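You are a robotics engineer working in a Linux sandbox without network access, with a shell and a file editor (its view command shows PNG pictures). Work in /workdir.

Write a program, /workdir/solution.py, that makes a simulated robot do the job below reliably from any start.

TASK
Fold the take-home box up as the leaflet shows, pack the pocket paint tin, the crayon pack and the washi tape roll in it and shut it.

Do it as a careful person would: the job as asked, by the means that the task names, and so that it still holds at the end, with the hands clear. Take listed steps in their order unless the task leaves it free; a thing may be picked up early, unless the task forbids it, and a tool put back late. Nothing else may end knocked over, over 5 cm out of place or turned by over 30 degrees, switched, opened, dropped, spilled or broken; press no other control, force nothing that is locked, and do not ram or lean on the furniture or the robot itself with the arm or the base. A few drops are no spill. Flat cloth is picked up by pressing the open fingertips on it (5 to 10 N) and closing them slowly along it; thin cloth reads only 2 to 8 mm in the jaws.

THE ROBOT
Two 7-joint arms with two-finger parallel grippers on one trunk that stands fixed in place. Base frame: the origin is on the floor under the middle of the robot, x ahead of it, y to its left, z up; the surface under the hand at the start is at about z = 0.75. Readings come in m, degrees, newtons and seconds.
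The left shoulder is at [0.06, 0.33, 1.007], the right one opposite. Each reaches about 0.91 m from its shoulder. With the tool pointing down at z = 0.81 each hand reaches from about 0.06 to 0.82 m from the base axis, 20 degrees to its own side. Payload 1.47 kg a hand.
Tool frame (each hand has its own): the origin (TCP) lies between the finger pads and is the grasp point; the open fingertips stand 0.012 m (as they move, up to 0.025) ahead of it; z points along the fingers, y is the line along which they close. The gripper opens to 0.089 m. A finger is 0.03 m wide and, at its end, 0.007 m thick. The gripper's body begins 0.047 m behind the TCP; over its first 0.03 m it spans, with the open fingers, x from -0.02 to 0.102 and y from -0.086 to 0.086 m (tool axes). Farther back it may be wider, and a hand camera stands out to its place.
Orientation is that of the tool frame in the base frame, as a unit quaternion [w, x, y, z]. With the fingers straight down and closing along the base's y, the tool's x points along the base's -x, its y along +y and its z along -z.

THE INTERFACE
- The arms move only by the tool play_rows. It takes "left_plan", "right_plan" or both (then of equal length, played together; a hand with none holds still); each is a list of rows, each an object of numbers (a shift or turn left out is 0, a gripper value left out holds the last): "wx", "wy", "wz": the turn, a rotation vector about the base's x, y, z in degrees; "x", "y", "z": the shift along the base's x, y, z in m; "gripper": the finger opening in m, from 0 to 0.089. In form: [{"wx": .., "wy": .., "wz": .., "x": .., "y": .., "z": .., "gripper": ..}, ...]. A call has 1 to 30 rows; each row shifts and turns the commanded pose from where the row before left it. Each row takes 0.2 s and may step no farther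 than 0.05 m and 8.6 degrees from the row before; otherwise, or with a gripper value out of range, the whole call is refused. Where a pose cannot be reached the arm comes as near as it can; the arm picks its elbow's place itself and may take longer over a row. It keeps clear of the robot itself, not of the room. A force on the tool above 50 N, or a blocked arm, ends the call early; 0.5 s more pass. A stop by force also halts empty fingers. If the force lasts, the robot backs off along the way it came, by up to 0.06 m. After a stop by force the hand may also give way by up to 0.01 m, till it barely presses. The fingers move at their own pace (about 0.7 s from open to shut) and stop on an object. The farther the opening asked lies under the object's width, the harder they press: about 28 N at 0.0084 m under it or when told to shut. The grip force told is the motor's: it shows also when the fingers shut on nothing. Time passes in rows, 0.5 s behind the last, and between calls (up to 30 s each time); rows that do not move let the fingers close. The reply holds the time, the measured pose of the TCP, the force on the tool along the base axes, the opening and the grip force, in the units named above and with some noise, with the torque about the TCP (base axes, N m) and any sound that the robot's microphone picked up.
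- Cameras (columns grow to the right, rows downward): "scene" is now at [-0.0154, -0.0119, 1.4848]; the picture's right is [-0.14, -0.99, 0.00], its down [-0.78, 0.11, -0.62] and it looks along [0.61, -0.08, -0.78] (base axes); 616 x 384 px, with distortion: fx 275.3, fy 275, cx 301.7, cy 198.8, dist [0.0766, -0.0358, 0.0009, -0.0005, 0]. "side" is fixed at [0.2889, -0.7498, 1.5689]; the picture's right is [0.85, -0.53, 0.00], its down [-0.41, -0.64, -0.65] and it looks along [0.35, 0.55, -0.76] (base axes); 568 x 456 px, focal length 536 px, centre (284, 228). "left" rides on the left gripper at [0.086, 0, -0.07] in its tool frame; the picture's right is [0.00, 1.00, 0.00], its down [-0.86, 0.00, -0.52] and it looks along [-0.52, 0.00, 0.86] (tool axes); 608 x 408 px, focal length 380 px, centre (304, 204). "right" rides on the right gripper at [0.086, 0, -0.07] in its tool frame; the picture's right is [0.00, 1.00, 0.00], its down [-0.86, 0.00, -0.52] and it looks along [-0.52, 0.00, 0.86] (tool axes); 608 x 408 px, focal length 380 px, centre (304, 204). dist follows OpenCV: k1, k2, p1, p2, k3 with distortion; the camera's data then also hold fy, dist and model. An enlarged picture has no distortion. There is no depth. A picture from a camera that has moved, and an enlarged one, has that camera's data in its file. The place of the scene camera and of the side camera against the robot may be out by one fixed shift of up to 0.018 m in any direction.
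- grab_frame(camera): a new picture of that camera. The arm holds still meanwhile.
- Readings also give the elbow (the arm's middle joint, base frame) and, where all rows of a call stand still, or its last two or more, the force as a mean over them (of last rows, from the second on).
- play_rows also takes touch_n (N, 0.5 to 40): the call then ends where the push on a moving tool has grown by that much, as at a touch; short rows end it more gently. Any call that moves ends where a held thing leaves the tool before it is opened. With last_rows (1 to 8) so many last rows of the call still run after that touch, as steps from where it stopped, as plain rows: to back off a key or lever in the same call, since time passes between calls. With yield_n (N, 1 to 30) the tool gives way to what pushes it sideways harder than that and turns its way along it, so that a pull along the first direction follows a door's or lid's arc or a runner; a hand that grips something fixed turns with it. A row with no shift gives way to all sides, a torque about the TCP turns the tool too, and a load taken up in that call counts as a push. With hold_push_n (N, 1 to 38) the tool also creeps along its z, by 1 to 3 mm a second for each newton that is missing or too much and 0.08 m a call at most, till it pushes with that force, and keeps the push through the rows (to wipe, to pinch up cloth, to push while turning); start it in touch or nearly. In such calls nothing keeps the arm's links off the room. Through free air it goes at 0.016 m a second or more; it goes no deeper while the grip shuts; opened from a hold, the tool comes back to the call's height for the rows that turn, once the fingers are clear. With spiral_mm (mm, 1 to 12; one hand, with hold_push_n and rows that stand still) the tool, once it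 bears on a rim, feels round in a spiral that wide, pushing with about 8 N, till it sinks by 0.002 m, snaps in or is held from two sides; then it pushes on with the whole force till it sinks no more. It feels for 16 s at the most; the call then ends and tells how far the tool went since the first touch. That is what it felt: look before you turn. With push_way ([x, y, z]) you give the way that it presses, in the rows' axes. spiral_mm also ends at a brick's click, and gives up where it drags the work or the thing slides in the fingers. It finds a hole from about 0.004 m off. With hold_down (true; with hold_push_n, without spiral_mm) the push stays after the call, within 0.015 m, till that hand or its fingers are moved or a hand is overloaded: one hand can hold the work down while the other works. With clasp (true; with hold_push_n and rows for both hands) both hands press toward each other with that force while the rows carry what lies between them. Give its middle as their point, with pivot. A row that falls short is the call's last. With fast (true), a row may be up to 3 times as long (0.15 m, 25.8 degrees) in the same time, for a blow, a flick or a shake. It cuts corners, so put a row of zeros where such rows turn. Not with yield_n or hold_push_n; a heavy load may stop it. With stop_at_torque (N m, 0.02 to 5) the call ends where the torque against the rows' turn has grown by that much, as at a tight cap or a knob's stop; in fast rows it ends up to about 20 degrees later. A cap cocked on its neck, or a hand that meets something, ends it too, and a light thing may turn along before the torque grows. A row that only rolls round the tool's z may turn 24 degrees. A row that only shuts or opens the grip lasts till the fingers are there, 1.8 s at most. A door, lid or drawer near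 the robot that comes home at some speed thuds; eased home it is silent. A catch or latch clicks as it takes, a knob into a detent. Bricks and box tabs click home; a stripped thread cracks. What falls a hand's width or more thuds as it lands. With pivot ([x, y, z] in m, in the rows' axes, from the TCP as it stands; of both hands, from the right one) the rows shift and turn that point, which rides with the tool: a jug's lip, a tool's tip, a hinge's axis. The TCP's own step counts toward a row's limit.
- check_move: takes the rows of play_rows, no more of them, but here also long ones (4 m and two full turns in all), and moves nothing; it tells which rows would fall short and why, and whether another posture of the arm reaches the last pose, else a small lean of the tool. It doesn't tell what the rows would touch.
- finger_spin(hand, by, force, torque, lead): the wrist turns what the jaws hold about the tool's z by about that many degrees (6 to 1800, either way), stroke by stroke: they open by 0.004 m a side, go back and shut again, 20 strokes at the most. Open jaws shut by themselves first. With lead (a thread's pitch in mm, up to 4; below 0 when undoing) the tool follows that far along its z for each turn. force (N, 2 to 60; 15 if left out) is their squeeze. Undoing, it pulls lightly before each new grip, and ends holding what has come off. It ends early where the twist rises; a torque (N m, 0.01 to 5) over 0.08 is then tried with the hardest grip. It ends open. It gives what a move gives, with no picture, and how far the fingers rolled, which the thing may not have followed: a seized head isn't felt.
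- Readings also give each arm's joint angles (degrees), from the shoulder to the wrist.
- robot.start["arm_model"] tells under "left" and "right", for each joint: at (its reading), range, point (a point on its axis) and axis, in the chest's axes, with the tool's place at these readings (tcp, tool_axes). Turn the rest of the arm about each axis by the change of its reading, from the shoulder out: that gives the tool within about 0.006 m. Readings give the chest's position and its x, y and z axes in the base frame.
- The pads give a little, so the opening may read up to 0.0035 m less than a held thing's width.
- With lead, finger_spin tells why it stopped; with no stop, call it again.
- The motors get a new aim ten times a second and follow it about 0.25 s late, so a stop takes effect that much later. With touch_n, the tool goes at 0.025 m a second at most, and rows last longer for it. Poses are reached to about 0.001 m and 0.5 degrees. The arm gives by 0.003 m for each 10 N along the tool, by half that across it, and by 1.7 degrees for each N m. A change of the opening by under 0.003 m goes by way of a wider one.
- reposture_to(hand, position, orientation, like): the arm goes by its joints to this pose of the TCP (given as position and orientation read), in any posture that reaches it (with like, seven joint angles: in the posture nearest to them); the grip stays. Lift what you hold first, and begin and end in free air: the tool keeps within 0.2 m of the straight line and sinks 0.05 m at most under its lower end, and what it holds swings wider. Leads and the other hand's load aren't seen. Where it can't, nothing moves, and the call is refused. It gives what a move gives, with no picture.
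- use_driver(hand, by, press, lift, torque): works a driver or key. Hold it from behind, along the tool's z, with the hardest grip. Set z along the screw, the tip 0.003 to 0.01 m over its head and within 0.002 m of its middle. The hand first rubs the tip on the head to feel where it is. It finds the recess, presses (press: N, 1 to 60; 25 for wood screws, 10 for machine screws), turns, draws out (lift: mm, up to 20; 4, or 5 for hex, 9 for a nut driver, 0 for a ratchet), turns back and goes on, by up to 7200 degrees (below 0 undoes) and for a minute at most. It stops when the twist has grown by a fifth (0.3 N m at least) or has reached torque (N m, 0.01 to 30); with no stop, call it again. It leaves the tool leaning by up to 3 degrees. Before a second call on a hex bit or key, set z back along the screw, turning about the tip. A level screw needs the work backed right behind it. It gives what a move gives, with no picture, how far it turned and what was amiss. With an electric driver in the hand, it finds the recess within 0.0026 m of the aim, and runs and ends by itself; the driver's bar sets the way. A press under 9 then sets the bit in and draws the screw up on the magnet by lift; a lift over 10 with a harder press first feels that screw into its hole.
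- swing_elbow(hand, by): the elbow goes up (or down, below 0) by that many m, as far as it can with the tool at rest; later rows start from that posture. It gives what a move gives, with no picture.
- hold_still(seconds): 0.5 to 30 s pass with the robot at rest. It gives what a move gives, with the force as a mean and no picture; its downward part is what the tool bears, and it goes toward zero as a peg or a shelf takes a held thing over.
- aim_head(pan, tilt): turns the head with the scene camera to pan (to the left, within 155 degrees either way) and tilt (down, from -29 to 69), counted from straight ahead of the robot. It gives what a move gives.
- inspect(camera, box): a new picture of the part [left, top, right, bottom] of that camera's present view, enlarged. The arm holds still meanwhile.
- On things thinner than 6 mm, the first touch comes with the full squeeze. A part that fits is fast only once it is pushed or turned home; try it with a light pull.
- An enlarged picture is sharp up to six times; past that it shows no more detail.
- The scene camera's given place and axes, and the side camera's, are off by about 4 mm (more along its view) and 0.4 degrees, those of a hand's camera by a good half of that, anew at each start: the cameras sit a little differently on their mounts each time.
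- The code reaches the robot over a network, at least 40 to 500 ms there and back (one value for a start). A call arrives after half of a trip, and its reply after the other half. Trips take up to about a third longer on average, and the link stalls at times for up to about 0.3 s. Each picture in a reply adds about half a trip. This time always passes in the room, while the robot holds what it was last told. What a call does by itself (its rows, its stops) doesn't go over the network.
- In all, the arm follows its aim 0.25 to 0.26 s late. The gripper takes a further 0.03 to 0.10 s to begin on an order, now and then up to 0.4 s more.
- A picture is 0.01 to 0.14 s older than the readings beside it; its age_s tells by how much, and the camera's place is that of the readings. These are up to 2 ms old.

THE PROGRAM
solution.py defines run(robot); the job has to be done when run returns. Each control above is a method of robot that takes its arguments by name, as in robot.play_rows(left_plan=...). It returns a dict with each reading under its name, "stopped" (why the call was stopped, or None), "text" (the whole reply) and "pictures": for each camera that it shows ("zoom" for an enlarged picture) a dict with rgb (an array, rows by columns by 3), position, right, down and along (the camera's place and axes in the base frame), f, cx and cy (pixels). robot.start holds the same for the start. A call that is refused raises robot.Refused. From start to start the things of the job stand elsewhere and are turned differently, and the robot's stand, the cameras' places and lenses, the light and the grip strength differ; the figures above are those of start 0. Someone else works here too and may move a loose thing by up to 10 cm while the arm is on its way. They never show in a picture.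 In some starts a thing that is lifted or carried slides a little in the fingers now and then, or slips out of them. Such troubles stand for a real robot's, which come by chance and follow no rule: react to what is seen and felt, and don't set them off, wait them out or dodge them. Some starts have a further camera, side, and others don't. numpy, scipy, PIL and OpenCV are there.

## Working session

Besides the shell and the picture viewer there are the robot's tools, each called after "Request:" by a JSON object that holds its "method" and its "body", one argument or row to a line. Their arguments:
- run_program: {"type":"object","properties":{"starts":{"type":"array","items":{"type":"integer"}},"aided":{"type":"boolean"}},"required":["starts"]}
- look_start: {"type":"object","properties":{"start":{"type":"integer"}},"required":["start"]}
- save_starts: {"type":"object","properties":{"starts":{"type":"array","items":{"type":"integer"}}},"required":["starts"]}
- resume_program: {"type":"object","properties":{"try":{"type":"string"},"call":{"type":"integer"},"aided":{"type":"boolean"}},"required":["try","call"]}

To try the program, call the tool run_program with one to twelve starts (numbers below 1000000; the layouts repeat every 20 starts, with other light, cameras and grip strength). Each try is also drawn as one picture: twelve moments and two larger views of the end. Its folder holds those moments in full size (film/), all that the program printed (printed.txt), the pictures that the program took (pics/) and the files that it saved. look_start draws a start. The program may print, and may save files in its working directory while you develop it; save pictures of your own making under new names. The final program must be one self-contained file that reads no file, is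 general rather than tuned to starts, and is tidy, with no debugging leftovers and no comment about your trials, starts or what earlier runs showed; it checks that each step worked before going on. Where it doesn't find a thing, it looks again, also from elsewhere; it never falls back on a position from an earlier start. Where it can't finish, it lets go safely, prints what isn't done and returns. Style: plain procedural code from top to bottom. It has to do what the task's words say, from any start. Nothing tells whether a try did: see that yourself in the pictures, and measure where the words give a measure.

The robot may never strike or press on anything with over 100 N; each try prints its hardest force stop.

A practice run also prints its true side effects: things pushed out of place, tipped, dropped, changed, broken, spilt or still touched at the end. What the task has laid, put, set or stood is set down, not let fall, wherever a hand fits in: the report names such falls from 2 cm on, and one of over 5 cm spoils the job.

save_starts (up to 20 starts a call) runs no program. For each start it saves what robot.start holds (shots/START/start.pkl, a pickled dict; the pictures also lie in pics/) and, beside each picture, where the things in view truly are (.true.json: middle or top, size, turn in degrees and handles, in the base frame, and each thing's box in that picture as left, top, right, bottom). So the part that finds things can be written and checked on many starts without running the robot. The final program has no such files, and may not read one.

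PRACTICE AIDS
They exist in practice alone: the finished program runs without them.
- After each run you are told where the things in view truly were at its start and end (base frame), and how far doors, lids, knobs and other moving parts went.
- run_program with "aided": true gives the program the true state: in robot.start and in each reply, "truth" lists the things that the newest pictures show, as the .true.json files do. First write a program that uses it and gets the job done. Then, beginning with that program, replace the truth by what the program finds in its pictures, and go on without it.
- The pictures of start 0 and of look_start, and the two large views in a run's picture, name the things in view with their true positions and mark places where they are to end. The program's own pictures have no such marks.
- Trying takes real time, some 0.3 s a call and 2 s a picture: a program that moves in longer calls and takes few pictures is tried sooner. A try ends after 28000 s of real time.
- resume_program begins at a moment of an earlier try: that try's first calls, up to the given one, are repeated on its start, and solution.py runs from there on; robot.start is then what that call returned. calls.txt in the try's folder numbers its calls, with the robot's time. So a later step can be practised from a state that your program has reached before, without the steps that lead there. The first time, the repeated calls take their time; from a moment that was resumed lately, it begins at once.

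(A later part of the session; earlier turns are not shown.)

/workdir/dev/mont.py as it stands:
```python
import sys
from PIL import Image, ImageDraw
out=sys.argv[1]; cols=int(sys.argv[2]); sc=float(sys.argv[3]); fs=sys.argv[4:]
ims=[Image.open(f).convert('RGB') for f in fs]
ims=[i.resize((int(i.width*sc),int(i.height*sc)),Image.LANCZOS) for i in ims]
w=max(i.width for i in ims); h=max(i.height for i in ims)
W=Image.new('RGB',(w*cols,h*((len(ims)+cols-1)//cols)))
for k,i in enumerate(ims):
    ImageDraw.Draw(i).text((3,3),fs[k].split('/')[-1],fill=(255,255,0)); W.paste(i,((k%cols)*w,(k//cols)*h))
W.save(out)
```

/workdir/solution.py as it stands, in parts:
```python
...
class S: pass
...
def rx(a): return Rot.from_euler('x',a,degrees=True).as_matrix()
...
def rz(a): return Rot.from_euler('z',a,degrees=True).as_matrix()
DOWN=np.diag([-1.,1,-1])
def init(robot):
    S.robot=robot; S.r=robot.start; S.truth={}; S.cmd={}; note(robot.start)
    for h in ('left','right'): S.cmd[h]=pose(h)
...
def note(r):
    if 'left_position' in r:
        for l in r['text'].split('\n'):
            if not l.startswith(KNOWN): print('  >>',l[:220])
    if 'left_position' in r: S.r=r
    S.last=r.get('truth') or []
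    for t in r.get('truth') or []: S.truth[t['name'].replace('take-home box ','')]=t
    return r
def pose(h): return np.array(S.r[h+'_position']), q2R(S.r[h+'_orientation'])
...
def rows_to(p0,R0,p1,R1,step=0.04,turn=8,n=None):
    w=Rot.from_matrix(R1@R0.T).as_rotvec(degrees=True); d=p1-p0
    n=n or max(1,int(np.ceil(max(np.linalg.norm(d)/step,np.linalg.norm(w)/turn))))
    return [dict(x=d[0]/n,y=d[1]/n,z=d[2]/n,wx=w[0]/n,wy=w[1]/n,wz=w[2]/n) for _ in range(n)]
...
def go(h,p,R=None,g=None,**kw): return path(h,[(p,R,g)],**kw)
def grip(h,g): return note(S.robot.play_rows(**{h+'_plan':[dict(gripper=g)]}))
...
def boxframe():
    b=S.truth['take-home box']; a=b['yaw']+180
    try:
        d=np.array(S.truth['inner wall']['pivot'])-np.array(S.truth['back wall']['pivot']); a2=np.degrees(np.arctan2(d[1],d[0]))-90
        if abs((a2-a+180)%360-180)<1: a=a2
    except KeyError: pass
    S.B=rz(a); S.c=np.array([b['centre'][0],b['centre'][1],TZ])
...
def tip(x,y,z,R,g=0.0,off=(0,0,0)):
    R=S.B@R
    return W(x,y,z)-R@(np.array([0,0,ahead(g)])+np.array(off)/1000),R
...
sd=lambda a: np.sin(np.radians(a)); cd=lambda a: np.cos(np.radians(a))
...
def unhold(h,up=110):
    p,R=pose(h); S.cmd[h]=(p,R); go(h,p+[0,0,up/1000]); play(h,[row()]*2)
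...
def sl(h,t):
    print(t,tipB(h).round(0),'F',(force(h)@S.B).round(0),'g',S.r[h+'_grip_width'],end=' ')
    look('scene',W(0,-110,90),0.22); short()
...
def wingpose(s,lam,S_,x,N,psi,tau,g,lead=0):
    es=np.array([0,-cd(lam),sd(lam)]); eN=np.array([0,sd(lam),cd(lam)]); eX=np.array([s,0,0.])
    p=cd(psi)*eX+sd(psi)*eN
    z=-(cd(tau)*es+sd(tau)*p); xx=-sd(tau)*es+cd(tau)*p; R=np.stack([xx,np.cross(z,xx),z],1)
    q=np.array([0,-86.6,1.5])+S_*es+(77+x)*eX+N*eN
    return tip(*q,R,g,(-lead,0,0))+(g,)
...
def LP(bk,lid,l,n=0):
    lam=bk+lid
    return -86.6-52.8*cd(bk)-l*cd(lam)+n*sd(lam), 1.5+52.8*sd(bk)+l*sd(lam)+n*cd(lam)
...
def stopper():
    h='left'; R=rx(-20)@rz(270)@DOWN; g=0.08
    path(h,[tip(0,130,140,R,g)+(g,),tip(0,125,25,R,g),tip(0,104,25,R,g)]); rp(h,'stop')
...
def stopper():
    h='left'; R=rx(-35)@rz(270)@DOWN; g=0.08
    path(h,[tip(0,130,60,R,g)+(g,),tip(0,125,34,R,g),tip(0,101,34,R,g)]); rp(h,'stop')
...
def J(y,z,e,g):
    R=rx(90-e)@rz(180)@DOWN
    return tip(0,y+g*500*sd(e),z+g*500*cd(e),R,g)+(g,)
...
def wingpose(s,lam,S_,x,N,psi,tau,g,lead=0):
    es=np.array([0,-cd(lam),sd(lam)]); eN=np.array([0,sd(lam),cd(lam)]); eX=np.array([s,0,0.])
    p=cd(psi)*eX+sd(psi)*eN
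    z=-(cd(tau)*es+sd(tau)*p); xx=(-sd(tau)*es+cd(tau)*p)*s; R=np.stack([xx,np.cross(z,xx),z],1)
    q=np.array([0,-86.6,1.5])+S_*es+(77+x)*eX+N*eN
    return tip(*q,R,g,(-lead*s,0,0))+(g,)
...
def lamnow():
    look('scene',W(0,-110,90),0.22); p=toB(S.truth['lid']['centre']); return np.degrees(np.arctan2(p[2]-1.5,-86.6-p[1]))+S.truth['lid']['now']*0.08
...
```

View /workdir/pics/m.png

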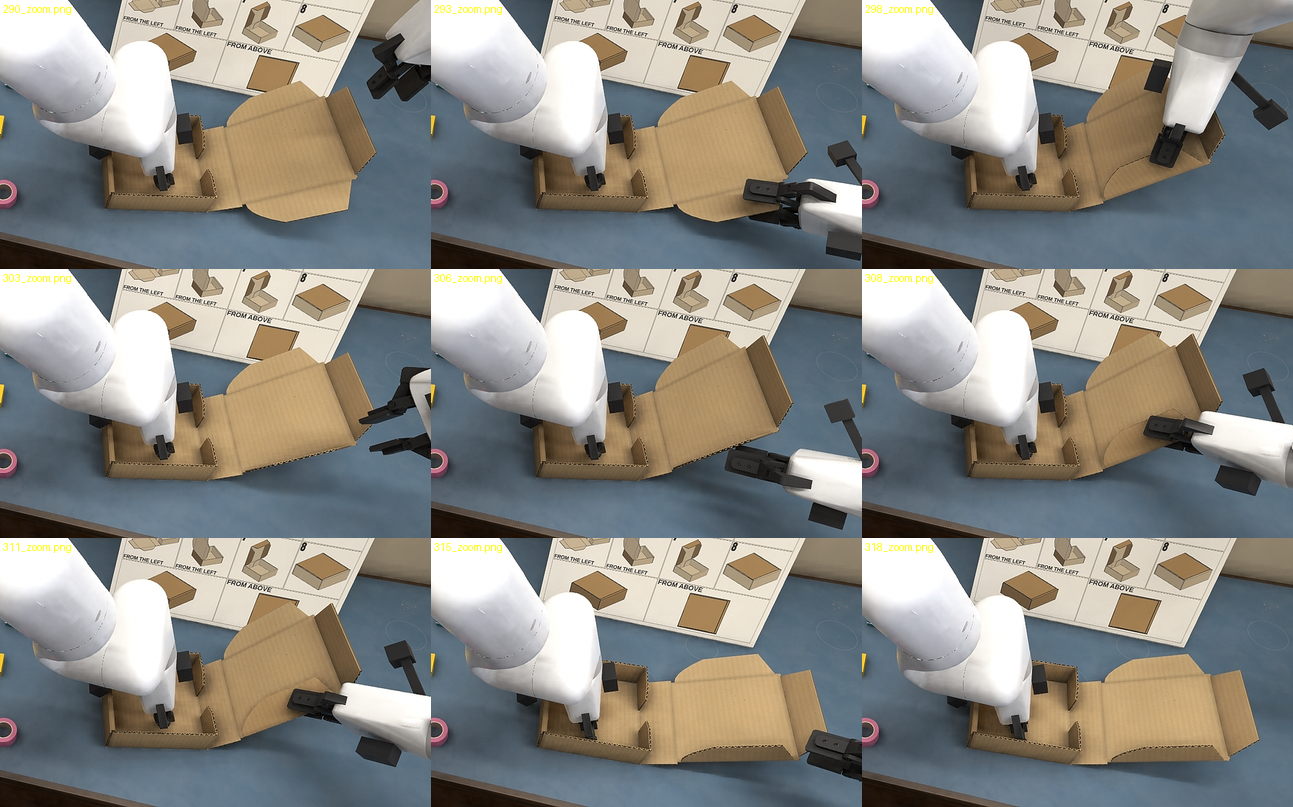

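```bash
cd /workdir; cat > dev/lib1.py <<'EOF'
import re
def samples(h,wps,step,turn):
    p,R=S.cmd[h]; out=[]
    for w in wps:
        p1=np.array(w[0],float); R1=R if len(w)<2 or w[1] is None else w[1]
        v=Rot.from_matrix(R1@R.T).as_rotvec()
        n=max(1,int(np.ceil(max(np.linalg.norm(p1-p)/step,np.degrees(np.linalg.norm(v))/turn))))
        for i in range(1,n+1): out.append((p+(p1-p)*i/n,Rot.from_rotvec(v*i/n).as_matrix()@R,w[2] if len(w)>2 and i==1 else None))
        p,R=p1,R1
    return out
def path(h,wps,step=0.04,turn=8,**kw):
    todo=samples(h,wps,step,turn)
    while todo:
        todo=samples(h,todo[:1],0.045,8.3)+todo[1:]
        p,R=S.cmd[h]; rows=[]
        for p1,R1,g in todo[:30]:
            r=rows_to(p,R,p1,R1,n=1)[0]; p,R=p1,R1
            if g is not None: r['gripper']=g
            rows.append(r)
        r=note(S.robot.play_rows(**{h+'_plan':rows},**kw))
        if r['stopped']:
            S.cmd={k:pose(k) for k in S.cmd}
            if 'held thing left' in r['stopped']:
                k=int(re.search(r'row (\d+)',r['stopped']).group(1)); todo=todo[k-1:]; print('(left@%d)'%k,end=' '); continue
            ('as much as was asked' in r['stopped']) or print('STOP',h,r['stopped'][:200]); return r
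        if 'out of reach' in r['text']:
            S.cmd[h]=pose(h); raise RuntimeError('reach')
        S.cmd[h]=(p,R); todo=todo[30:]
    if 'hold_push_n' in kw or 'yield_n' in kw: S.cmd[h]=pose(h)
    return r
EOF
cat > dev/s6.py <<'EOF'
def wing(s,lam):
    h='right'
    def Fk(w,tau,g,S_=161,d=22,lam=lam,N=0): return wingpose(s,lam,S_,d*cd(w),d*sd(w)+N,w,tau,g)
    path(h,[Fk(0,12,0.07,S_=240,d=32,N=90),Fk(0,12,0.07,S_=230,d=32),Fk(0,15,0.07)]); sl(h,'around')
    path(h,[Fk(0,15,0.005)]); grip(h,0.005)
    path(h,[Fk(w,t,0.005,lam=l)[:2] for w,t,l in ((15,20,42),(30,25,46),(45,30,50),(60,35,50),(75,39,50),(90,42,50),(105,45,50),(118,45,50),(130,45,50))],step=0.01,turn=5); sl(h,'forked')
    path(h,[Fk(w,t,0.005,lam=l)[:2] for w,t,l in ((110,45,45),(90,45,40),(72,40,lam))],turn=6)
    path(h,[Fk(72,40,0.03)]); path(h,[Fk(72,40,0.03,S_=210,d=80)]); sl(h,'free')
    def Pn(x,N,psi,g,lam,S_=160,tau=30): return wingpose(s,lam,S_,x-g*500*sd(psi),N+g*500*cd(psi),psi,tau,g,15)
    path(h,[Pn(40,20,20,0.038,lam,220,20),Pn(30,-35,-30,0.038,lam,180,20),Pn(-3,-28,-30,0.038,lam)])
    l2=lam+15
    path(h,[Pn(-3,-2,-30,0.038,lam),Pn(-3,-2,-30,0.038,l2)],step=0.015); sl(h,'wedge')
    path(h,[Pn(-12,-2,-5,0.033,l2),Pn(-36,-2,0,0.030,l2)],step=0.005,turn=4); sl(h,'swept')
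    path(h,[Pn(-36,-2,0,0.012,l2)],step=0.003); grip(h,0.012); sl(h,'pinched')
    wingoff(s,lam)
def wingoff(s,lam):
    h='right'; l2=lam+15
    def Pn(x,N,psi,g,lam,S_=160,tau=30): return wingpose(s,lam,S_,x-g*500*sd(psi),N+g*500*cd(psi),psi,tau,g,15)
    path(h,[Pn(-36,-2,0,0.04,l2)]); path(h,[Pn(-5,-2,0,0.04,l2),Pn(-5,-8,0,0.04,lam)],step=0.015); path(h,[Pn(20,-8,0,0.04,lam,190,20),Pn(20,-2,0,0.04,lam,260,15)]); sl(h,'rest')
EOF
cat > dev/t.py <<'EOF'
def run(robot):
    init(robot); note(robot.grab_frame(camera='scene')); boxframe()
    wingoff(-1,33.7)
    path('right',[tip(0,-330,270,rx(45)@rz(180)@DOWN)])
    lam=lamnow(); boxframe(); print('lam',lam)
    wing(1,lam)
    path('right',[tip(0,-330,270,rx(35)@rz(180)@DOWN)]); print(S.r['right_joint angles'])
EOF
cat dev/lib[01].py dev/s[1-6].py dev/t.py > solution.py
```

```text
(no output)
```

Request:
{"method": "resume_program", "body": {
  "try": "047_start17",
  "call": 270,
  "aided": true
}}

```text
start 17: the program ran to its end; ended at 480 s after 33 calls; force stops 1, the hardest at 50 N; side effects: kit box is still touched; picture: runs/048_start17/film.png
truly, at the start (base frame, m): take-home box middle [0.426, -0.091, 0.751], turned -176.0 degrees; pocket paint tin middle [0.6, 0.184, 0.759], turned 176.0 degrees; take-home box inside top [0.426, -0.093, 0.753], turned -176.0 degrees; crayon pack middle [0.458, 0.234, 0.759], turned 96.0 degrees; washi tape roll middle [0.328, 0.152, 0.759], turned -96.0 degrees; take-home box left side middle [0.534, -0.083, 0.751], turned to -0.0 degrees (shut 90.0, open 0.0); take-home box back wall middle [0.434, -0.204, 0.751], turned to -0.0 degrees (shut 90.0, open 0.0); take-home box front wall middle [0.418, 0.022, 0.751], turned to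 -0.0 degrees (shut 90.0, open 0.0); take-home box right side middle [0.318, -0.098, 0.751], turned to -0.0 degrees (shut 90.0, open 0.0); take-home box left back ear middle [0.542, -0.196, 0.751], turned to 0.0 degrees (shut 90.0, open 0.0); take-home box left front ear middle [0.526, 0.029, 0.751], turned to -0.0 degrees (shut 90.0, open 0.0); take-home box wall top middle [0.416, 0.052, 0.751], turned to -0.0 degrees (shut 90.0, open 0.0); take-home box right back ear middle [0.326, -0.211, 0.751], turned to 0.0 degrees (shut 90.0, open 0.0); take-home box inner wall middle [0.414, 0.081, 0.751], turned to -0.0 degrees (shut 90.0, open 0.0); take-home box right front ear middle [0.311, 0.014, 0.751], turned to -0.0 degrees (shut 90.0, open 0.0); box leaflet middle [0.721, -0.187, 0.883], turned -88.0 degrees
truly, at the end (base frame, m): take-home box middle [0.423, -0.097, 0.751], turned 179.0 degrees; pocket paint tin middle [0.6, 0.184, 0.759], turned 176.0 degrees; take-home box inside top [0.423, -0.098, 0.753], turned 179.0 degrees; crayon pack middle [0.458, 0.234, 0.759], turned 96.0 degrees; washi tape roll middle [0.328, 0.152, 0.759], turned -96.0 degrees; take-home box left side middle [0.505, -0.099, 0.778], turned to 90.9 degrees (shut 90.0, open 0.0); take-home box left back ear middle [0.473, -0.182, 0.778], turned to 88.6 degrees (shut 90.0, open 0.0); take-home box inner wall middle [0.425, -0.017, 0.778], turned to 86.7 degrees (shut 90.0, open 0.0); take-home box right back ear middle [0.37, -0.179, 0.778], turned to 89.2 degrees (shut 90.0, open 0.0); take-home box right side middle [0.342, -0.095, 0.778], turned to 90.2 degrees (shut 90.0, open 0.0); take-home box back wall middle [0.421, -0.208, 0.762], turned to 23.8 degrees (shut 90.0, open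 0.0); take-home box front wall middle [0.425, -0.01, 0.778], turned to 89.5 degrees (shut 90.0, open 0.0); take-home box wall top middle [0.425, -0.013, 0.804], turned to 92.6 degrees (shut 90.0, open 0.0); take-home box right front ear middle [0.373, -0.012, 0.778], turned to 89.6 degrees (shut 90.0, open 0.0); take-home box lid flap middle [0.417, -0.384, 0.872], turned to 34.2 degrees (shut 90.0, open 0.0); take-home box lid middle [0.419, -0.303, 0.813], turned to 5.4 degrees (shut 90.0, open 0.0)
truly, parts that move: take-home box left side turns from 90 (shut) to 0 (open) degrees: -0 at the start, -0 to 91.1 on the way, 90.9 at the end; take-home box back wall turns from 90 (shut) to 0 (open) degrees: -0 at the start, -0 to 78.7 on the way, 23.8 at the end; take-home box front wall turns from 90 (shut) to 0 (open) degrees: -0 at the start, -0 to 90 on the way, 89.5 at the end; take-home box right side turns from 90 (shut) to 0 (open) degrees: -0 at the start, -0 to 90.4 on the way, 90.2 at the end; take-home box left back ear turns from 90 (shut) to 0 (open) degrees: 0 at the start, 0 to 89.6 on the way, 88.6 at the end; take-home box left front ear turns from 90 (shut) to 0 (open) degrees: -0 at the start, -0 to -0 on the way, -0 at the end; take-home box wall top turns from 90 (shut) to 0 (open) degrees: -0 at the start, -0 to 93.3 on the way, 92.6 at the end; take-home box right back ear turns from 90 (shut) to 0 (open) degrees: 0 at the start, 0 to 90.2 on the way, 89.2 at the end
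STOP right stopped in row 4 (left hand): the force on the tool passed its limit at 50 N (the readings are from after the stop); the commanded pose is now the measured one
rest [-111. -236.  116.] F [-1. -3.  0.] g 0.0395  A=90 B=93 C=87 sF=91 sN=90 ebF=89 ebN=89 bk=25 lid=8 wN=93 fl=44 [0.442, -0.09, 0.751] -174.0 0
lam 32.91515852313743
around [ 100. -217.   90.] F [-0. -0. -0.] g 0.0697  A=90 B=93 C=87 sF=91 sN=90 ebF=89 ebN=89 bk=28 lid=7 fl=44 [0.442, -0.09, 0.751] -174.0 0
forked [  62. -173.  136.] F [ 2. -2.  3.] g 0.0057  A=90 B=93 C=87 sF=91 sN=90 ebF=89 ebN=89 bk=40 lid=18 wF=127 fl=32 [0.438, -0.095, 0.752] -174.0 0
free [  98. -217.  177.] F [-0. -0. -1.] g 0.03  A=90 B=93 C=87 sF=91 sN=90 ebF=89 ebN=89 bk=27 lid=4 wF=67 fl=34 [0.437, -0.093, 0.751] -173.0 0
wedge [  91. -178.  119.] F [-0. -0.  1.] g 0.0378  A=90 B=93 C=87 sF=91 sN=90 ebF=89 ebN=89 bk=43 lid=8 wF=68 fl=34 [0.437, -0.093, 0.751] -173.0 0
(left@13) swept [  53. -178.  124.] F [ 1. -0. -1.] g 0.0299  A=90 B=93 C=87 sF=91 sN=90 efN=90 ebF=89 ebN=89 bk=45 lid=9 wF=95 [0.425, -0.096, 0.752] -180.0 0
pinched [  54. -185.  118.] F [1. 0. 0.] g 0.0117  A=90 B=93 C=87 sF=91 sN=90 efN=90 ebF=89 ebN=89 bk=38 lid=9 wF=88 [0.424, -0.096, 0.751] 180.0 0
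rest [ 110. -290.  156.] F [ 0. -0. -1.] g 0.0396  A=90 B=93 C=87 sF=91 sN=90 efN=90 ebF=89 ebN=89 bk=24 wF=68 fl=34 [0.423, -0.097, 0.751] 179.0 0
[-21.4, 3.9, -8.4, 103.2, 28.4, 94.6, -39.3]
```

```bash
cd /workdir; ls runs/048_start17/pics/*zoom.png; python dev/mont.py pics/m.png 3 0.7 $(ls runs/048_start17/pics/*zoom.png | tail -9); sed -n '270,305p' runs/048_start17/calls.txt | grep -v play
```

```text
runs/048_start17/pics/314_zoom.png
runs/048_start17/pics/320_zoom.png
runs/048_start17/pics/322_zoom.png
runs/048_start17/pics/324_zoom.png
runs/048_start17/pics/329_zoom.png
runs/048_start17/pics/334_zoom.png
runs/048_start17/pics/337_zoom.png
runs/048_start17/pics/340_zoom.png
runs/048_start17/pics/343_zoom.png
runs/048_start17/pics/347_zoom.png
270 426.3 s inspect
271 426.8 s grab_frame
275 432.0 s grab_frame
276 432.5 s inspect
278 435.0 s inspect
280 438.2 s inspect
285 449.8 s inspect
289 456.2 s inspect
292 462.7 s inspect
295 468.4 s inspect
298 472.2 s inspect
302 477.7 s inspect
```

View /workdir/pics/m.png

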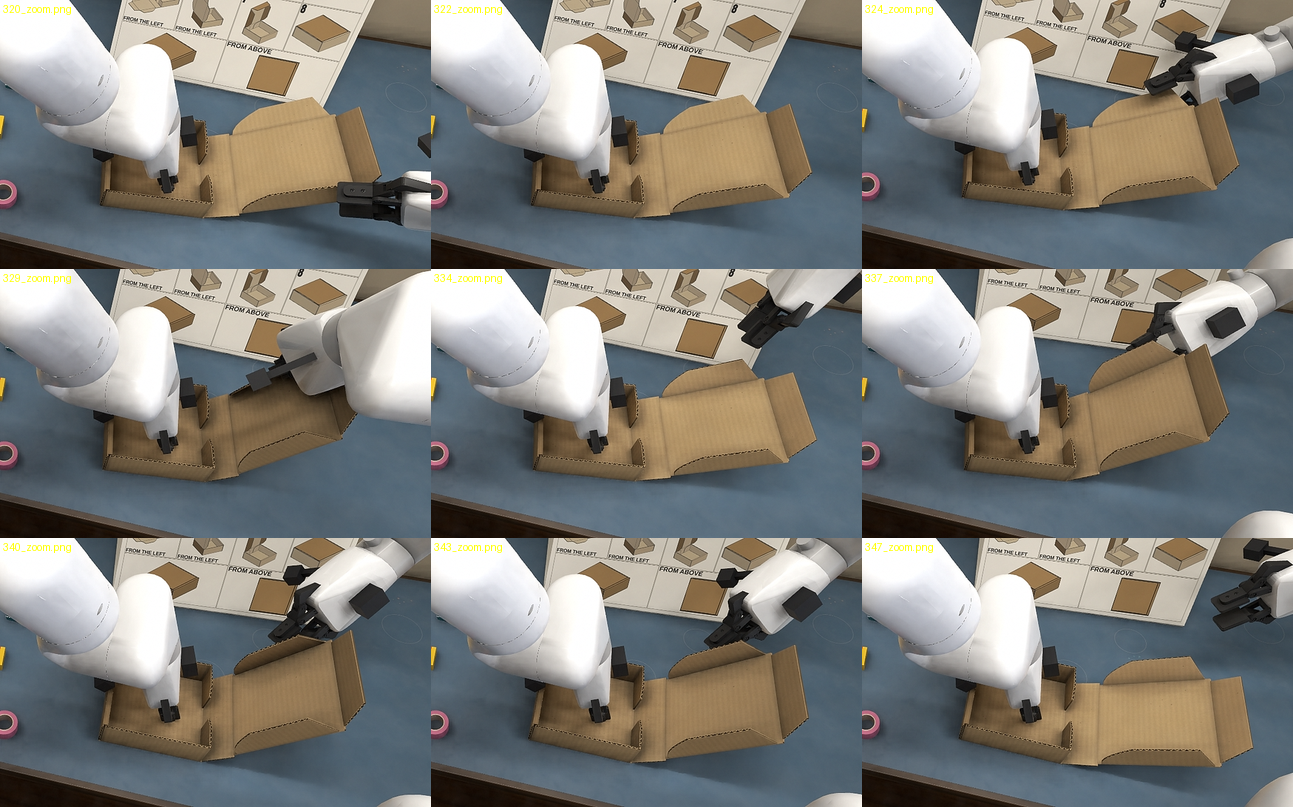

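```bash
cd /workdir; python - <<'EOF'
s=open('dev/s6.py').read()
s=s.replace("""    path(h,[Pn(-36,-2,0,0.04,l2)]); path(h,[Pn(-5,-2,0,0.04,l2),Pn(-5,-8,0,0.04,lam)],step=0.015); path(h,[Pn(20,-8,0,0.04,lam,190,20),Pn(20,-2,0,0.04,lam,260,15)]); sl(h,'rest')""",
"""    path(h,[Pn(-36,-2,0,g,l2) for g in (0.03,0.05,0.07)]); path(h,[Pn(-36,-2,0,0.07,lam+3),Pn(12,-6,0,0.07,lam,170,20),Pn(15,-6,0,0.07,lam,260,15)],step=0.02); sl(h,'rest')""")
open('dev/s6.py','w').write(s)
EOF
cat dev/lib[01].py dev/s[1-6].py dev/t.py > solution.py
```

```text
(no output)
```

Request:
{"method": "resume_program", "body": {
  "try": "047_start17",
  "call": 270,
  "aided": true
}}

```text
start 17: the program crashed; ended at 459 s after 19 calls; force stops 0; side effects: kit box is still touched; picture: runs/049_start17/film.png
truly, at the start (base frame, m): take-home box middle [0.426, -0.091, 0.751], turned -176.0 degrees; pocket paint tin middle [0.6, 0.184, 0.759], turned 176.0 degrees; take-home box inside top [0.426, -0.093, 0.753], turned -176.0 degrees; crayon pack middle [0.458, 0.234, 0.759], turned 96.0 degrees; washi tape roll middle [0.328, 0.152, 0.759], turned -96.0 degrees; take-home box left side middle [0.534, -0.083, 0.751], turned to -0.0 degrees (shut 90.0, open 0.0); take-home box back wall middle [0.434, -0.204, 0.751], turned to -0.0 degrees (shut 90.0, open 0.0); take-home box front wall middle [0.418, 0.022, 0.751], turned to -0.0 degrees (shut 90.0, open 0.0); take-home box right side middle [0.318, -0.098, 0.751], turned to -0.0 degrees (shut 90.0, open 0.0); take-home box left back ear middle [0.542, -0.196, 0.751], turned to 0.0 degrees (shut 90.0, open 0.0); take-home box left front ear middle [0.526, 0.029, 0.751], turned to -0.0 degrees (shut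 90.0, open 0.0); take-home box wall top middle [0.416, 0.052, 0.751], turned to -0.0 degrees (shut 90.0, open 0.0); take-home box right back ear middle [0.326, -0.211, 0.751], turned to 0.0 degrees (shut 90.0, open 0.0); take-home box inner wall middle [0.414, 0.081, 0.751], turned to -0.0 degrees (shut 90.0, open 0.0); take-home box right front ear middle [0.311, 0.014, 0.751], turned to -0.0 degrees (shut 90.0, open 0.0); box leaflet middle [0.721, -0.187, 0.883], turned -88.0 degrees
truly, at the end (base frame, m): take-home box middle [0.446, -0.091, 0.751], turned -168.0 degrees; pocket paint tin middle [0.6, 0.184, 0.759], turned 176.0 degrees; take-home box inside top [0.447, -0.092, 0.753], turned -168.0 degrees; crayon pack middle [0.458, 0.234, 0.759], turned 96.0 degrees; washi tape roll middle [0.328, 0.152, 0.759], turned -96.0 degrees; take-home box right side middle [0.367, -0.108, 0.778], turned to 90.2 degrees (shut 90.0, open 0.0); take-home box right back ear middle [0.413, -0.183, 0.778], turned to 90.1 degrees (shut 90.0, open 0.0); take-home box left side middle [0.525, -0.073, 0.778], turned to 90.9 degrees (shut 90.0, open 0.0); take-home box left back ear middle [0.515, -0.161, 0.777], turned to 89.5 degrees (shut 90.0, open 0.0); take-home box inner wall middle [0.429, -0.013, 0.778], turned to 86.1 degrees (shut 90.0, open 0.0); take-home box back wall middle [0.47, -0.198, 0.764], turned to 27.7 degrees (shut 90.0, open 0.0); take-home box front wall middle [0.428, -0.006, 0.778], turned to 89.5 degrees (shut 90.0, open 0.0); take-home box wall top middle [0.428, -0.009, 0.804], turned to 93.1 degrees (shut 90.0, open 0.0); take-home box left lid wing middle [0.57, -0.26, 0.841], turned to 68.1 degrees (shut 90.0, open 0.0); take-home box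 lid flap middle [0.505, -0.358, 0.891], turned to 33.9 degrees (shut 90.0, open 0.0); take-home box lid middle [0.489, -0.286, 0.823], turned to 7.9 degrees (shut 90.0, open 0.0)
truly, parts that move: take-home box left side turns from 90 (shut) to 0 (open) degrees: -0 at the start, -0 to 90.9 on the way, 90.9 at the end; take-home box back wall turns from 90 (shut) to 0 (open) degrees: -0 at the start, -0 to 41.4 on the way, 27.7 at the end; take-home box front wall turns from 90 (shut) to 0 (open) degrees: -0 at the start, -0 to 89.5 on the way, 89.5 at the end; take-home box right side turns from 90 (shut) to 0 (open) degrees: -0 at the start, -0 to 90.3 on the way, 90.2 at the end; take-home box left back ear turns from 90 (shut) to 0 (open) degrees: 0 at the start, 0 to 89.5 on the way, 89.5 at the end; take-home box left front ear turns from 90 (shut) to 0 (open) degrees: -0 at the start, -0 to -0 on the way, -0 at the end; take-home box wall top turns from 90 (shut) to 0 (open) degrees: -0 at the start, -0 to 93.2 on the way, 93.1 at the end; take-home box right back ear turns from 90 (shut) to 0 (open) degrees: 0 at the start, 0 to 90.1 on the way, 90.1 at the end
rest [-109. -284.  170.] F [-0.  0. -0.] g 0.0697  A=90 B=93 C=86 sF=91 sN=90 ebF=90 ebN=90 bk=28 lid=12 wN=92 fl=34 [0.447, -0.09, 0.751] -167.0 0
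lam 35.96351156620717
around [ 100. -216.   96.] F [-1.  0. -0.] g 0.0697  A=90 B=93 C=86 sF=91 sN=90 ebF=90 ebN=90 bk=28 lid=12 fl=34 [0.447, -0.09, 0.751] -167.0 0
forked [  61. -179.  137.] F [ 3. -2.  1.] g 0.0045  A=90 B=93 C=86 sF=91 sN=90 ebF=90 ebN=90 bk=40 lid=16 wF=130 fl=28 [0.446, -0.091, 0.751] -168.0 0
free [ 100. -212.  187.] F [ 1.  0. -1.] g 0.0301  A=90 B=93 C=86 sF=91 sN=90 ebF=90 ebN=90 bk=28 lid=8 wF=68 fl=34 [0.446, -0.091, 0.751] -168.0 0
  >> right hand out of reach, approached as far as the arm can: row 9 (row 9: the arm is stretched; short by 0.005 m and 4.0 degrees)
Traceback (most recent call last):
  File "solution.py", line 508, in run
    wing(1,lam)
    ~~~~^^^^^^^
  File "solution.py", line 493, in wing
    path(h,[Pn(40,20,20,0.038,lam,220,20),Pn(30,-35,-30,0.038,lam,180,20),Pn(-3,-28,-30,0.038,lam)])
    ~~~~^^^^^^^^^^^^^^^^^^^^^^^^^^^^^^^^^^^^^^^^^^^^^^^^^^^^^^^^^^^^^^^^^^^^^^^^^^^^^^^^^^^^^^^^^^^^
  File "solution.py", line 156, in path
    S.cmd[h]=pose(h); raise RuntimeError('reach')
                      ^^^^^^^^^^^^^^^^^^^^^^^^^^^
RuntimeError: reach
```

```bash
cd /workdir; grep -v play runs/049_start17/calls.txt | tail -7; cat >> dev/s6.py <<'EOF'
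def wing2(s,lam):
    h='right'
    def Pn(x,N,psi,g,lam,S_=160,tau=30): return wingpose(s,lam,S_,x-g*500*sd(psi),N+g*500*cd(psi),psi,tau,g,15)
    path(h,[Pn(35,20,20,0.038,lam,200,10),Pn(30,-30,-25,0.038,lam,170,10),Pn(-3,-25,-25,0.038,lam,160,10)])
    l2=lam+15
    path(h,[Pn(-3,-2,-25,0.038,lam,160,12),Pn(-3,-2,-25,0.038,l2,160,15)],step=0.015); sl(h,'wedge')
    path(h,[Pn(-12,-2,-5,0.036,l2,160,22),Pn(-36,-2,0,0.034,l2)],step=0.005,turn=4); sl(h,'swept')
    path(h,[Pn(-36,-2,0,0.012,l2)],step=0.003); grip(h,0.012); sl(h,'pinched')
    wingoff(s,lam)
EOF
cat > dev/t.py <<'EOF'
def run(robot):
    init(robot); note(robot.grab_frame(camera='scene')); boxframe()
    lam=lamnow(); boxframe(); print('lam',lam)
    wing2(1,lam)
    path('right',[tip(0,-330,270,rx(35)@rz(180)@DOWN)]); print(S.r['right_joint angles'])
    sl('right','end')
EOF
cat dev/lib[01].py dev/s[1-6].py dev/t.py > solution.py
```

```text
271 426.8 s grab_frame
274 431.6 s grab_frame
275 432.1 s inspect
277 434.3 s inspect
279 437.6 s inspect
284 449.0 s inspect
288 456.0 s inspect
```

Request:
{"method": "resume_program", "body": {
  "try": "049_start17",
  "call": 288,
  "aided": true
}}

```text
start 17: the program ran to its end; ended at 479 s after 16 calls; force stops 0; side effects: kit box is still touched; kit box front is still touched; picture: runs/050_start17/film.png
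truly, at the start (base frame, m): take-home box middle [0.426, -0.091, 0.751], turned -176.0 degrees; pocket paint tin middle [0.6, 0.184, 0.759], turned 176.0 degrees; take-home box inside top [0.426, -0.093, 0.753], turned -176.0 degrees; crayon pack middle [0.458, 0.234, 0.759], turned 96.0 degrees; washi tape roll middle [0.328, 0.152, 0.759], turned -96.0 degrees; take-home box left side middle [0.534, -0.083, 0.751], turned to -0.0 degrees (shut 90.0, open 0.0); take-home box back wall middle [0.434, -0.204, 0.751], turned to -0.0 degrees (shut 90.0, open 0.0); take-home box front wall middle [0.418, 0.022, 0.751], turned to -0.0 degrees (shut 90.0, open 0.0); take-home box right side middle [0.318, -0.098, 0.751], turned to -0.0 degrees (shut 90.0, open 0.0); take-home box left back ear middle [0.542, -0.196, 0.751], turned to 0.0 degrees (shut 90.0, open 0.0); take-home box left front ear middle [0.526, 0.029, 0.751], turned to -0.0 degrees (shut 90.0, open 0.0); take-home box wall top middle [0.416, 0.052, 0.751], turned to -0.0 degrees (shut 90.0, open 0.0); take-home box right back ear middle [0.326, -0.211, 0.751], turned to 0.0 degrees (shut 90.0, open 0.0); take-home box inner wall middle [0.414, 0.081, 0.751], turned to -0.0 degrees (shut 90.0, open 0.0); take-home box right front ear middle [0.311, 0.014, 0.751], turned to -0.0 degrees (shut 90.0, open 0.0); box leaflet middle [0.721, -0.187, 0.883], turned -88.0 degrees
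truly, at the end (base frame, m): take-home box middle [0.445, -0.089, 0.751], turned -168.0 degrees; pocket paint tin middle [0.6, 0.184, 0.759], turned 176.0 degrees; take-home box inside top [0.445, -0.091, 0.753], turned -168.0 degrees; crayon pack middle [0.458, 0.234, 0.759], turned 96.0 degrees; washi tape roll middle [0.328, 0.152, 0.759], turned -96.0 degrees; take-home box right side middle [0.365, -0.106, 0.778], turned to 90.2 degrees (shut 90.0, open 0.0); take-home box right back ear middle [0.411, -0.181, 0.778], turned to 90.0 degrees (shut 90.0, open 0.0); take-home box left side middle [0.524, -0.072, 0.778], turned to 90.9 degrees (shut 90.0, open 0.0); take-home box inner wall middle [0.428, -0.011, 0.778], turned to 87.2 degrees (shut 90.0, open 0.0); take-home box left back ear middle [0.513, -0.16, 0.778], turned to 89.5 degrees (shut 90.0, open 0.0); take-home box front wall middle [0.427, -0.004, 0.778], turned to 89.5 degrees (shut 90.0, open 0.0); take-home box back wall middle [0.468, -0.197, 0.764], turned to 27.9 degrees (shut 90.0, open 0.0); take-home box wall top middle [0.427, -0.008, 0.804], turned to 92.0 degrees (shut 90.0, open 0.0); take-home box lid flap middle [0.501, -0.349, 0.901], turned to 34.4 degrees (shut 90.0, open 0.0); take-home box lid middle [0.486, -0.281, 0.828], turned to 11.4 degrees (shut 90.0, open 0.0); take-home box right lid wing middle [0.409, -0.287, 0.846], turned to 92.5 degrees (shut 90.0, open 0.0)
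truly, parts that move: take-home box left side turns from 90 (shut) to 0 (open) degrees: -0 at the start, -0 to 90.9 on the way, 90.9 at the end; take-home box back wall turns from 90 (shut) to 0 (open) degrees: -0 at the start, -0 to 41.4 on the way, 27.9 at the end; take-home box front wall turns from 90 (shut) to 0 (open) degrees: -0 at the start, -0 to 89.5 on the way, 89.5 at the end; take-home box right side turns from 90 (shut) to 0 (open) degrees: -0 at the start, -0 to 90.3 on the way, 90.2 at the end; take-home box left back ear turns from 90 (shut) to 0 (open) degrees: 0 at the start, 0 to 89.5 on the way, 89.5 at the end; take-home box left front ear turns from 90 (shut) to 0 (open) degrees: -0 at the start, -0 to -0 on the way, -0 at the end; take-home box wall top turns from 90 (shut) to 0 (open) degrees: -0 at the start, -0 to 93.2 on the way, 92 at the end; take-home box right back ear turns from 90 (shut) to 0 (open) degrees: 0 at the start, 0 to 90.1 on the way, 90 at the end
lam 32.93590738988681
wedge [  95. -187.  123.] F [ 1.  0. -0.] g 0.0377  A=90 B=93 C=86 sF=91 sN=90 ebF=90 ebN=90 bk=38 lid=13 wF=71 fl=34 [0.446, -0.091, 0.751] -168.0 0
swept [  55. -178.  125.] F [ 2.  0. -1.] g 0.0355  A=90 B=93 C=86 sF=91 sN=90 ebF=90 ebN=90 bk=40 lid=12 wF=135 fl=34 [0.446, -0.091, 0.751] -168.0 0
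pinched [  54. -187.  117.] F [-1. -2.  1.] g 0.0117  A=90 B=93 C=86 sF=91 sN=90 ebF=90 ebN=90 bk=40 lid=11 wF=167 fl=34 [0.446, -0.09, 0.751] -168.0 0
rest [ 104. -286.  166.] F [-0.  1.  0.] g 0.0696  A=90 B=93 C=86 sF=91 sN=90 ebF=90 ebN=90 bk=28 lid=12 wF=94 fl=34 [0.446, -0.09, 0.751] -168.0 0
[-22.9, 14.2, -3.8, 89.7, 27.8, 98.8, -40.5]
end [   1. -333.  276.] F [-0.  1.  1.] g 0.0696  A=90 B=92 C=87 sF=91 sN=90 ebF=90 ebN=90 bk=28 lid=11 wN=92 fl=34 [0.445, -0.089, 0.751] -168.0 0
```

```bash
cd /workdir; tail -2 runs/050_start17/calls.txt; cat > dev/s7.py <<'EOF'
def flap(lam,phi0=0):
    h='right'
    def Fl(lam,phi,g=0.005,lead=5,d=22):
        y,z=LP(lam,0,163.1); e=lam+phi
        return J(y-d*cd(e)-g*500*sd(e),z+d*sd(e)-g*500*cd(e),e+lead,g)
    path(h,[Fl(lam,phi0,0.07,0,90),Fl(lam,phi0,0.07,0)]); path(h,[Fl(lam,phi0,0.005,0)]); grip(h,0.005); sl(h,'flap held')
    path(h,[Fl(l,p)[:2] for l,p in ((lam,phi0+15),(32,60),(27,80),(22,100),(20,114))],step=0.012); sl(h,'flap')
    path(h,[Fl(l,p,lead=0)[:2] for l,p in ((25,90),(lam,62))]); path(h,[Fl(lam,62,0.03,0),Fl(lam,62,0.03,0,100)]); sl(h,'free')
def clamp(th,g=0.08,l=70,yb=-89.5,emin=40):
    U=np.array(LP(88,92-th,l,-2)); dy=U[0]-yb
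    e=max(emin,np.degrees(np.arcsin(np.clip(dy/(g*1000),-1,1)))) if g>0.07 else emin
    R=rx(90-e)@rz(180)@DOWN
    return tip(0,U[0]-g*500*sd(e),U[1]-g*500*cd(e),R,g)+(g,)
def shut2():
    h='right'
    def Tq(y,z,e): return tip(0,y,z,rx(90-e)@rz(180)@DOWN)
    def K(lam,e=80):
        y,z=LP(lam,0,165); return Tq(y-8,z-30,e)
    path(h,[Tq(-320,260,80)+(0.0,),Tq(-320,80,80),K(30)]); path(h,[K(a) for a in (40,50,60,70,80,90)],step=0.015); sl(h,90)
    path(h,[Tq(*LP(84,16,125,-5),65),clamp(70,0.0,emin=50)],step=0.012); sl(h,110)
    path(h,[clamp(66,g,emin=42) for g in (0.02,0.04,0.06,0.08)],step=0.012); sl(h,'opened')
    path(h,[clamp(t)[:2] for t in (60,52,45,38,30,22)],step=0.008); sl(h,'22')
def Lf(y,z,lean,g=0.08):
    return tip(0,y+15*cd(lean),z-15*sd(lean),rx(-lean)@rz(270)@DOWN,g)
def tuck():
    h='left'
    path(h,[Lf(110,60,25),Lf(118,74,0)],step=0.015); sl(h,'ready')
    path(h,[Lf(102,72,0),Lf(92,65,0)],step=0.004); sl(h,'half')
    path(h,[Lf(82,60,0),Lf(72,59,0)],step=0.004); sl(h,'in')
    path('right',[clamp(t)[:2] for t in (17,12,9)],step=0.003); sl('right','lowered')
    path(h,[Lf(95,62,0),Lf(95,110,0),Lf(35,110,0)],step=0.02); sl(h,'off')
    go(h,*Lf(35,54,0),touch_n=10); sl(h,'pressed')
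    unhold(h,80); sl(h,'left free')
    p,R=S.cmd['right']; path('right',[(p-R[:,2]*0.1,R)],step=0.02); sl('right','free')
    S.robot.hold_still(seconds=10); sl(h,'later')
EOF
cat > dev/t.py <<'EOF'
def run(robot):
    init(robot); note(robot.grab_frame(camera='scene')); boxframe()
    lam=lamnow(); boxframe(); print('lam',lam)
    flap(lam,34)
    path('right',[tip(0,-330,270,rx(10)@rz(180)@DOWN)])
    unhold('left',130); path('left',[tip(0,140,130,rx(-35)@rz(270)@DOWN)]); sl('left','x'); boxframe(); stopper()
    shut2(); tuck()
EOF
cat dev/lib[01].py dev/s[1-7].py dev/t.py > solution.py
```

```text
303 478.6 s play_rows
304 478.9 s inspect
```

Request:
{"method": "resume_program", "body": {
  "try": "050_start17",
  "call": 304,
  "aided": true
}}

```text
start 17: the program ran to its end; ended at 552 s after 47 calls; force stops 0; side effects: none; picture: runs/051_start17/film.png
truly, at the start (base frame, m): take-home box middle [0.426, -0.091, 0.751], turned -176.0 degrees; pocket paint tin middle [0.6, 0.184, 0.759], turned 176.0 degrees; take-home box inside top [0.426, -0.093, 0.753], turned -176.0 degrees; crayon pack middle [0.458, 0.234, 0.759], turned 96.0 degrees; washi tape roll middle [0.328, 0.152, 0.759], turned -96.0 degrees; take-home box left side middle [0.534, -0.083, 0.751], turned to -0.0 degrees (shut 90.0, open 0.0); take-home box back wall middle [0.434, -0.204, 0.751], turned to -0.0 degrees (shut 90.0, open 0.0); take-home box front wall middle [0.418, 0.022, 0.751], turned to -0.0 degrees (shut 90.0, open 0.0); take-home box right side middle [0.318, -0.098, 0.751], turned to -0.0 degrees (shut 90.0, open 0.0); take-home box left back ear middle [0.542, -0.196, 0.751], turned to 0.0 degrees (shut 90.0, open 0.0); take-home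 box left front ear middle [0.526, 0.029, 0.751], turned to -0.0 degrees (shut 90.0, open 0.0); take-home box wall top middle [0.416, 0.052, 0.751], turned to -0.0 degrees (shut 90.0, open 0.0); take-home box right back ear middle [0.326, -0.211, 0.751], turned to 0.0 degrees (shut 90.0, open 0.0); take-home box inner wall middle [0.414, 0.081, 0.751], turned to -0.0 degrees (shut 90.0, open 0.0); take-home box right front ear middle [0.311, 0.014, 0.751], turned to -0.0 degrees (shut 90.0, open 0.0); box leaflet middle [0.721, -0.187, 0.883], turned -88.0 degrees
truly, at the end (base frame, m): take-home box middle [0.442, -0.086, 0.751], turned -167.0 degrees; pocket paint tin middle [0.6, 0.184, 0.759], turned 176.0 degrees; take-home box inside top [0.443, -0.088, 0.753], turned -167.0 degrees; crayon pack middle [0.458, 0.234, 0.759], turned 96.0 degrees; washi tape roll middle [0.328, 0.152, 0.759], turned -96.0 degrees; take-home box wall top middle [0.424, -0.005, 0.804], turned to 91.9 degrees (shut 90.0, open 0.0); take-home box lid middle [0.444, -0.093, 0.802], turned to 93.9 degrees (shut 90.0, open 0.0); take-home box back wall middle [0.461, -0.172, 0.778], turned to 87.7 degrees (shut 90.0, open 0.0); take-home box lid flap middle [0.426, -0.013, 0.778], turned to 85.9 degrees (shut 90.0, open 0.0); take-home box inner wall middle [0.425, -0.009, 0.778], turned to 87.4 degrees (shut 90.0, open 0.0); take-home box front wall middle [0.424, -0.002, 0.778], turned to 89.5 degrees (shut 90.0, open 0.0); take-home box right back ear middle [0.41, -0.179, 0.778], turned to 89.5 degrees (shut 90.0, open 0.0); take-home box left back ear middle [0.511, -0.157, 0.778], turned to 89.5 degrees (shut 90.0, open 0.0); take-home box right lid wing middle [0.369, -0.107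, 0.781], turned to 92.1 degrees (shut 90.0, open 0.0); take-home box left lid wing middle [0.517, -0.074, 0.781], turned to 93.6 degrees (shut 90.0, open 0.0); take-home box right side middle [0.363, -0.104, 0.778], turned to 90.1 degrees (shut 90.0, open 0.0)
truly, parts that move: take-home box left side turns from 90 (shut) to 0 (open) degrees: -0 at the start, -0 to 90.9 on the way, 90.8 at the end; take-home box back wall turns from 90 (shut) to 0 (open) degrees: -0 at the start, -0 to 90.5 on the way, 87.7 at the end; take-home box front wall turns from 90 (shut) to 0 (open) degrees: -0 at the start, -0 to 89.5 on the way, 89.5 at the end; take-home box right side turns from 90 (shut) to 0 (open) degrees: -0 at the start, -0 to 90.2 on the way, 90.1 at the end; take-home box left back ear turns from 90 (shut) to 0 (open) degrees: 0 at the start, 0 to 90 on the way, 89.5 at the end; take-home box left front ear turns from 90 (shut) to 0 (open) degrees: -0 at the start, -0 to -0 on the way, -0 at the end; take-home box wall top turns from 90 (shut) to 0 (open) degrees: -0 at the start, -0 to 93.1 on the way, 91.9 at the end; take-home box right back ear turns from 90 (shut) to 0 (open) degrees: 0 at the start, 0 to 90.1 on the way, 89.5 at the end
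1 wF=94 fl=34 [0.445, -0.089, 0.751] -168.0 0
flap [  -1. -275.   91.] F [-2.  2.  0.] g 0.0033  A=90 C=87 sF=91 sN=90 ebF=90 ebN=90 bk=15 lid=7 wF=94 wN=92 fl=116 [0.445, -0.09, 0.751] -168.0 0
free [  -4. -252.  225.] F [ 1. -0. -0.] g 0.0299  A=90 B=92 C=87 sF=91 sN=90 ebF=89 ebN=90 bk=27 lid=10 wN=92 fl=59 [0.444, -0.089, 0.751] -168.0 0
(left@3) x [ -2. 140. 131.] F [-0.  0. -0.] g 0.0576  A=90 B=92 C=87 sF=91 sN=90 ebF=89 ebN=90 bk=27 lid=9 wF=94 wN=92 fl=59 [0.442, -0.089, 0.751] -168.0 0
stop left tip [ -0.7 100.6  32.3] z [-0.01 -0.57 -0.82] F [0.6 0.4 0.2] g 0.0797 0.1
90 [ -2. -95. 190.] F [ 0. -2.  0.] g 0.0  A=90 B=92 C=87 sF=91 sN=90 ebF=89 ebN=90 bk=74 lid=22 wF=94 wN=92 fl=60 [0.442, -0.091, 0.753] -168.0 1
110 [  1. -68. 120.] F [-1. -0. -1.] g 0.0  A=90 B=92 C=87 sF=91 sN=90 ebF=90 ebN=90 bk=88 lid=23 wF=94 wN=92 fl=60 [0.442, -0.09, 0.752] -168.0 0
opened [ -3. -89.  88.] F [ 1. -1.  0.] g 0.0803  A=90 B=92 C=87 sF=91 sN=90 ebF=90 ebN=90 bk=90 lid=24 wF=94 wN=92 fl=60 [0.441, -0.09, 0.752] -168.0 0
22 [ -0. -57.  59.] F [ 0. -1.  1.] g 0.0803  A=90 B=92 C=87 sF=91 sN=90 ebF=90 ebN=90 bk=90 lid=67 wF=94 wN=92 fl=60 [0.443, -0.09, 0.751] -168.0 0
ready [ -1. 133.  74.] F [1. 0. 0.] g 0.0797  A=90 B=92 C=87 sN=90 ebF=90 ebN=90 bk=90 lid=67 wF=94 wN=92 fl=60 [0.442, -0.09, 0.751] -168.0 0
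half [ -2. 107.  65.] F [ 1.  1. -0.] g 0.0797  A=90 B=92 C=87 sN=90 ebF=90 ebN=90 bk=90 lid=66 wF=94 wN=92 fl=73 [0.442, -0.09, 0.751] -168.0 0
in [-2. 86. 58.] F [ 0.  1. -1.] g 0.0792  A=90 B=92 C=87 sN=90 ebF=90 ebN=90 bk=90 lid=65 wF=94 wN=92 fl=105 [0.442, -0.089, 0.751] -168.0 0
lowered [  1. -56.  51.] F [ 1. -2.  4.] g 0.0816  A=90 B=92 C=87 sN=90 ebF=90 ebN=90 bk=87 lid=80 wF=94 wN=92 fl=102 [0.444, -0.09, 0.751] -168.0 0
off [ -2.  48. 112.] F [ 0. -0.  0.] g 0.0796  A=90 B=92 C=87 sN=90 ebF=90 ebN=89 bk=87 lid=82 wF=94 wN=92 fl=92 [0.442, -0.086, 0.751] -167.0 0
pressed [-1. 51. 53.] F [ 0. -1.  0.] g 0.0796  A=90 B=92 C=87 sN=90 ebF=90 ebN=90 bk=88 lid=94 wF=94 wN=92 fl=86 [0.442, -0.086, 0.751] -167.0 0
left free [ -1.  53. 133.] F [ 0. -1. -0.] g 0.0796  B=92 C=87 sF=91 sN=90 ebF=90 ebN=90 bk=88 lid=94 wF=94 wN=92 fl=86 [0.442, -0.086, 0.751] -167.0 0
free [  -0. -104.  135.] F [-0. -0.  0.] g 0.0802  A=90 B=92 C=87 sN=90 ebF=90 ebN=90 bk=88 lid=94 wF=94 wN=92 fl=86 [0.442, -0.086, 0.751] -167.0 0
later [ -1.  53. 133.] F [ 0. -1. -1.] g 0.0796  A=90 B=92 C=87 sN=90 ebF=90 ebN=90 bk=88 lid=94 wF=94 wN=92 fl=86 [0.442, -0.086, 0.751] -167.0 0
```

```bash
cd /workdir; python dev/mont.py pics/m.png 3 0.7 $(ls runs/051_start17/pics/*zoom.png | tail -12); grep -v play runs/051_start17/calls.txt | tail -24 | tr '\n' ';'
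```

```text
299 471.8 s inspect;302 476.5 s inspect;304 478.9 s inspect;305 479.4 s grab_frame;306 479.8 s grab_frame;307 480.3 s inspect;311 484.8 s inspect;313 488.3 s inspect;316 492.7 s inspect;322 500.7 s inspect;326 509.4 s inspect;328 513.0 s inspect;330 515.3 s inspect;332 518.4 s inspect;334 520.9 s inspect;336 524.0 s inspect;338 526.5 s inspect;340 528.7 s inspect;342 531.8 s inspect;344 535.3 s inspect;347 538.2 s inspect;349 540.6 s inspect;350 551.5 s hold_still;351 551.8 s inspect;
```

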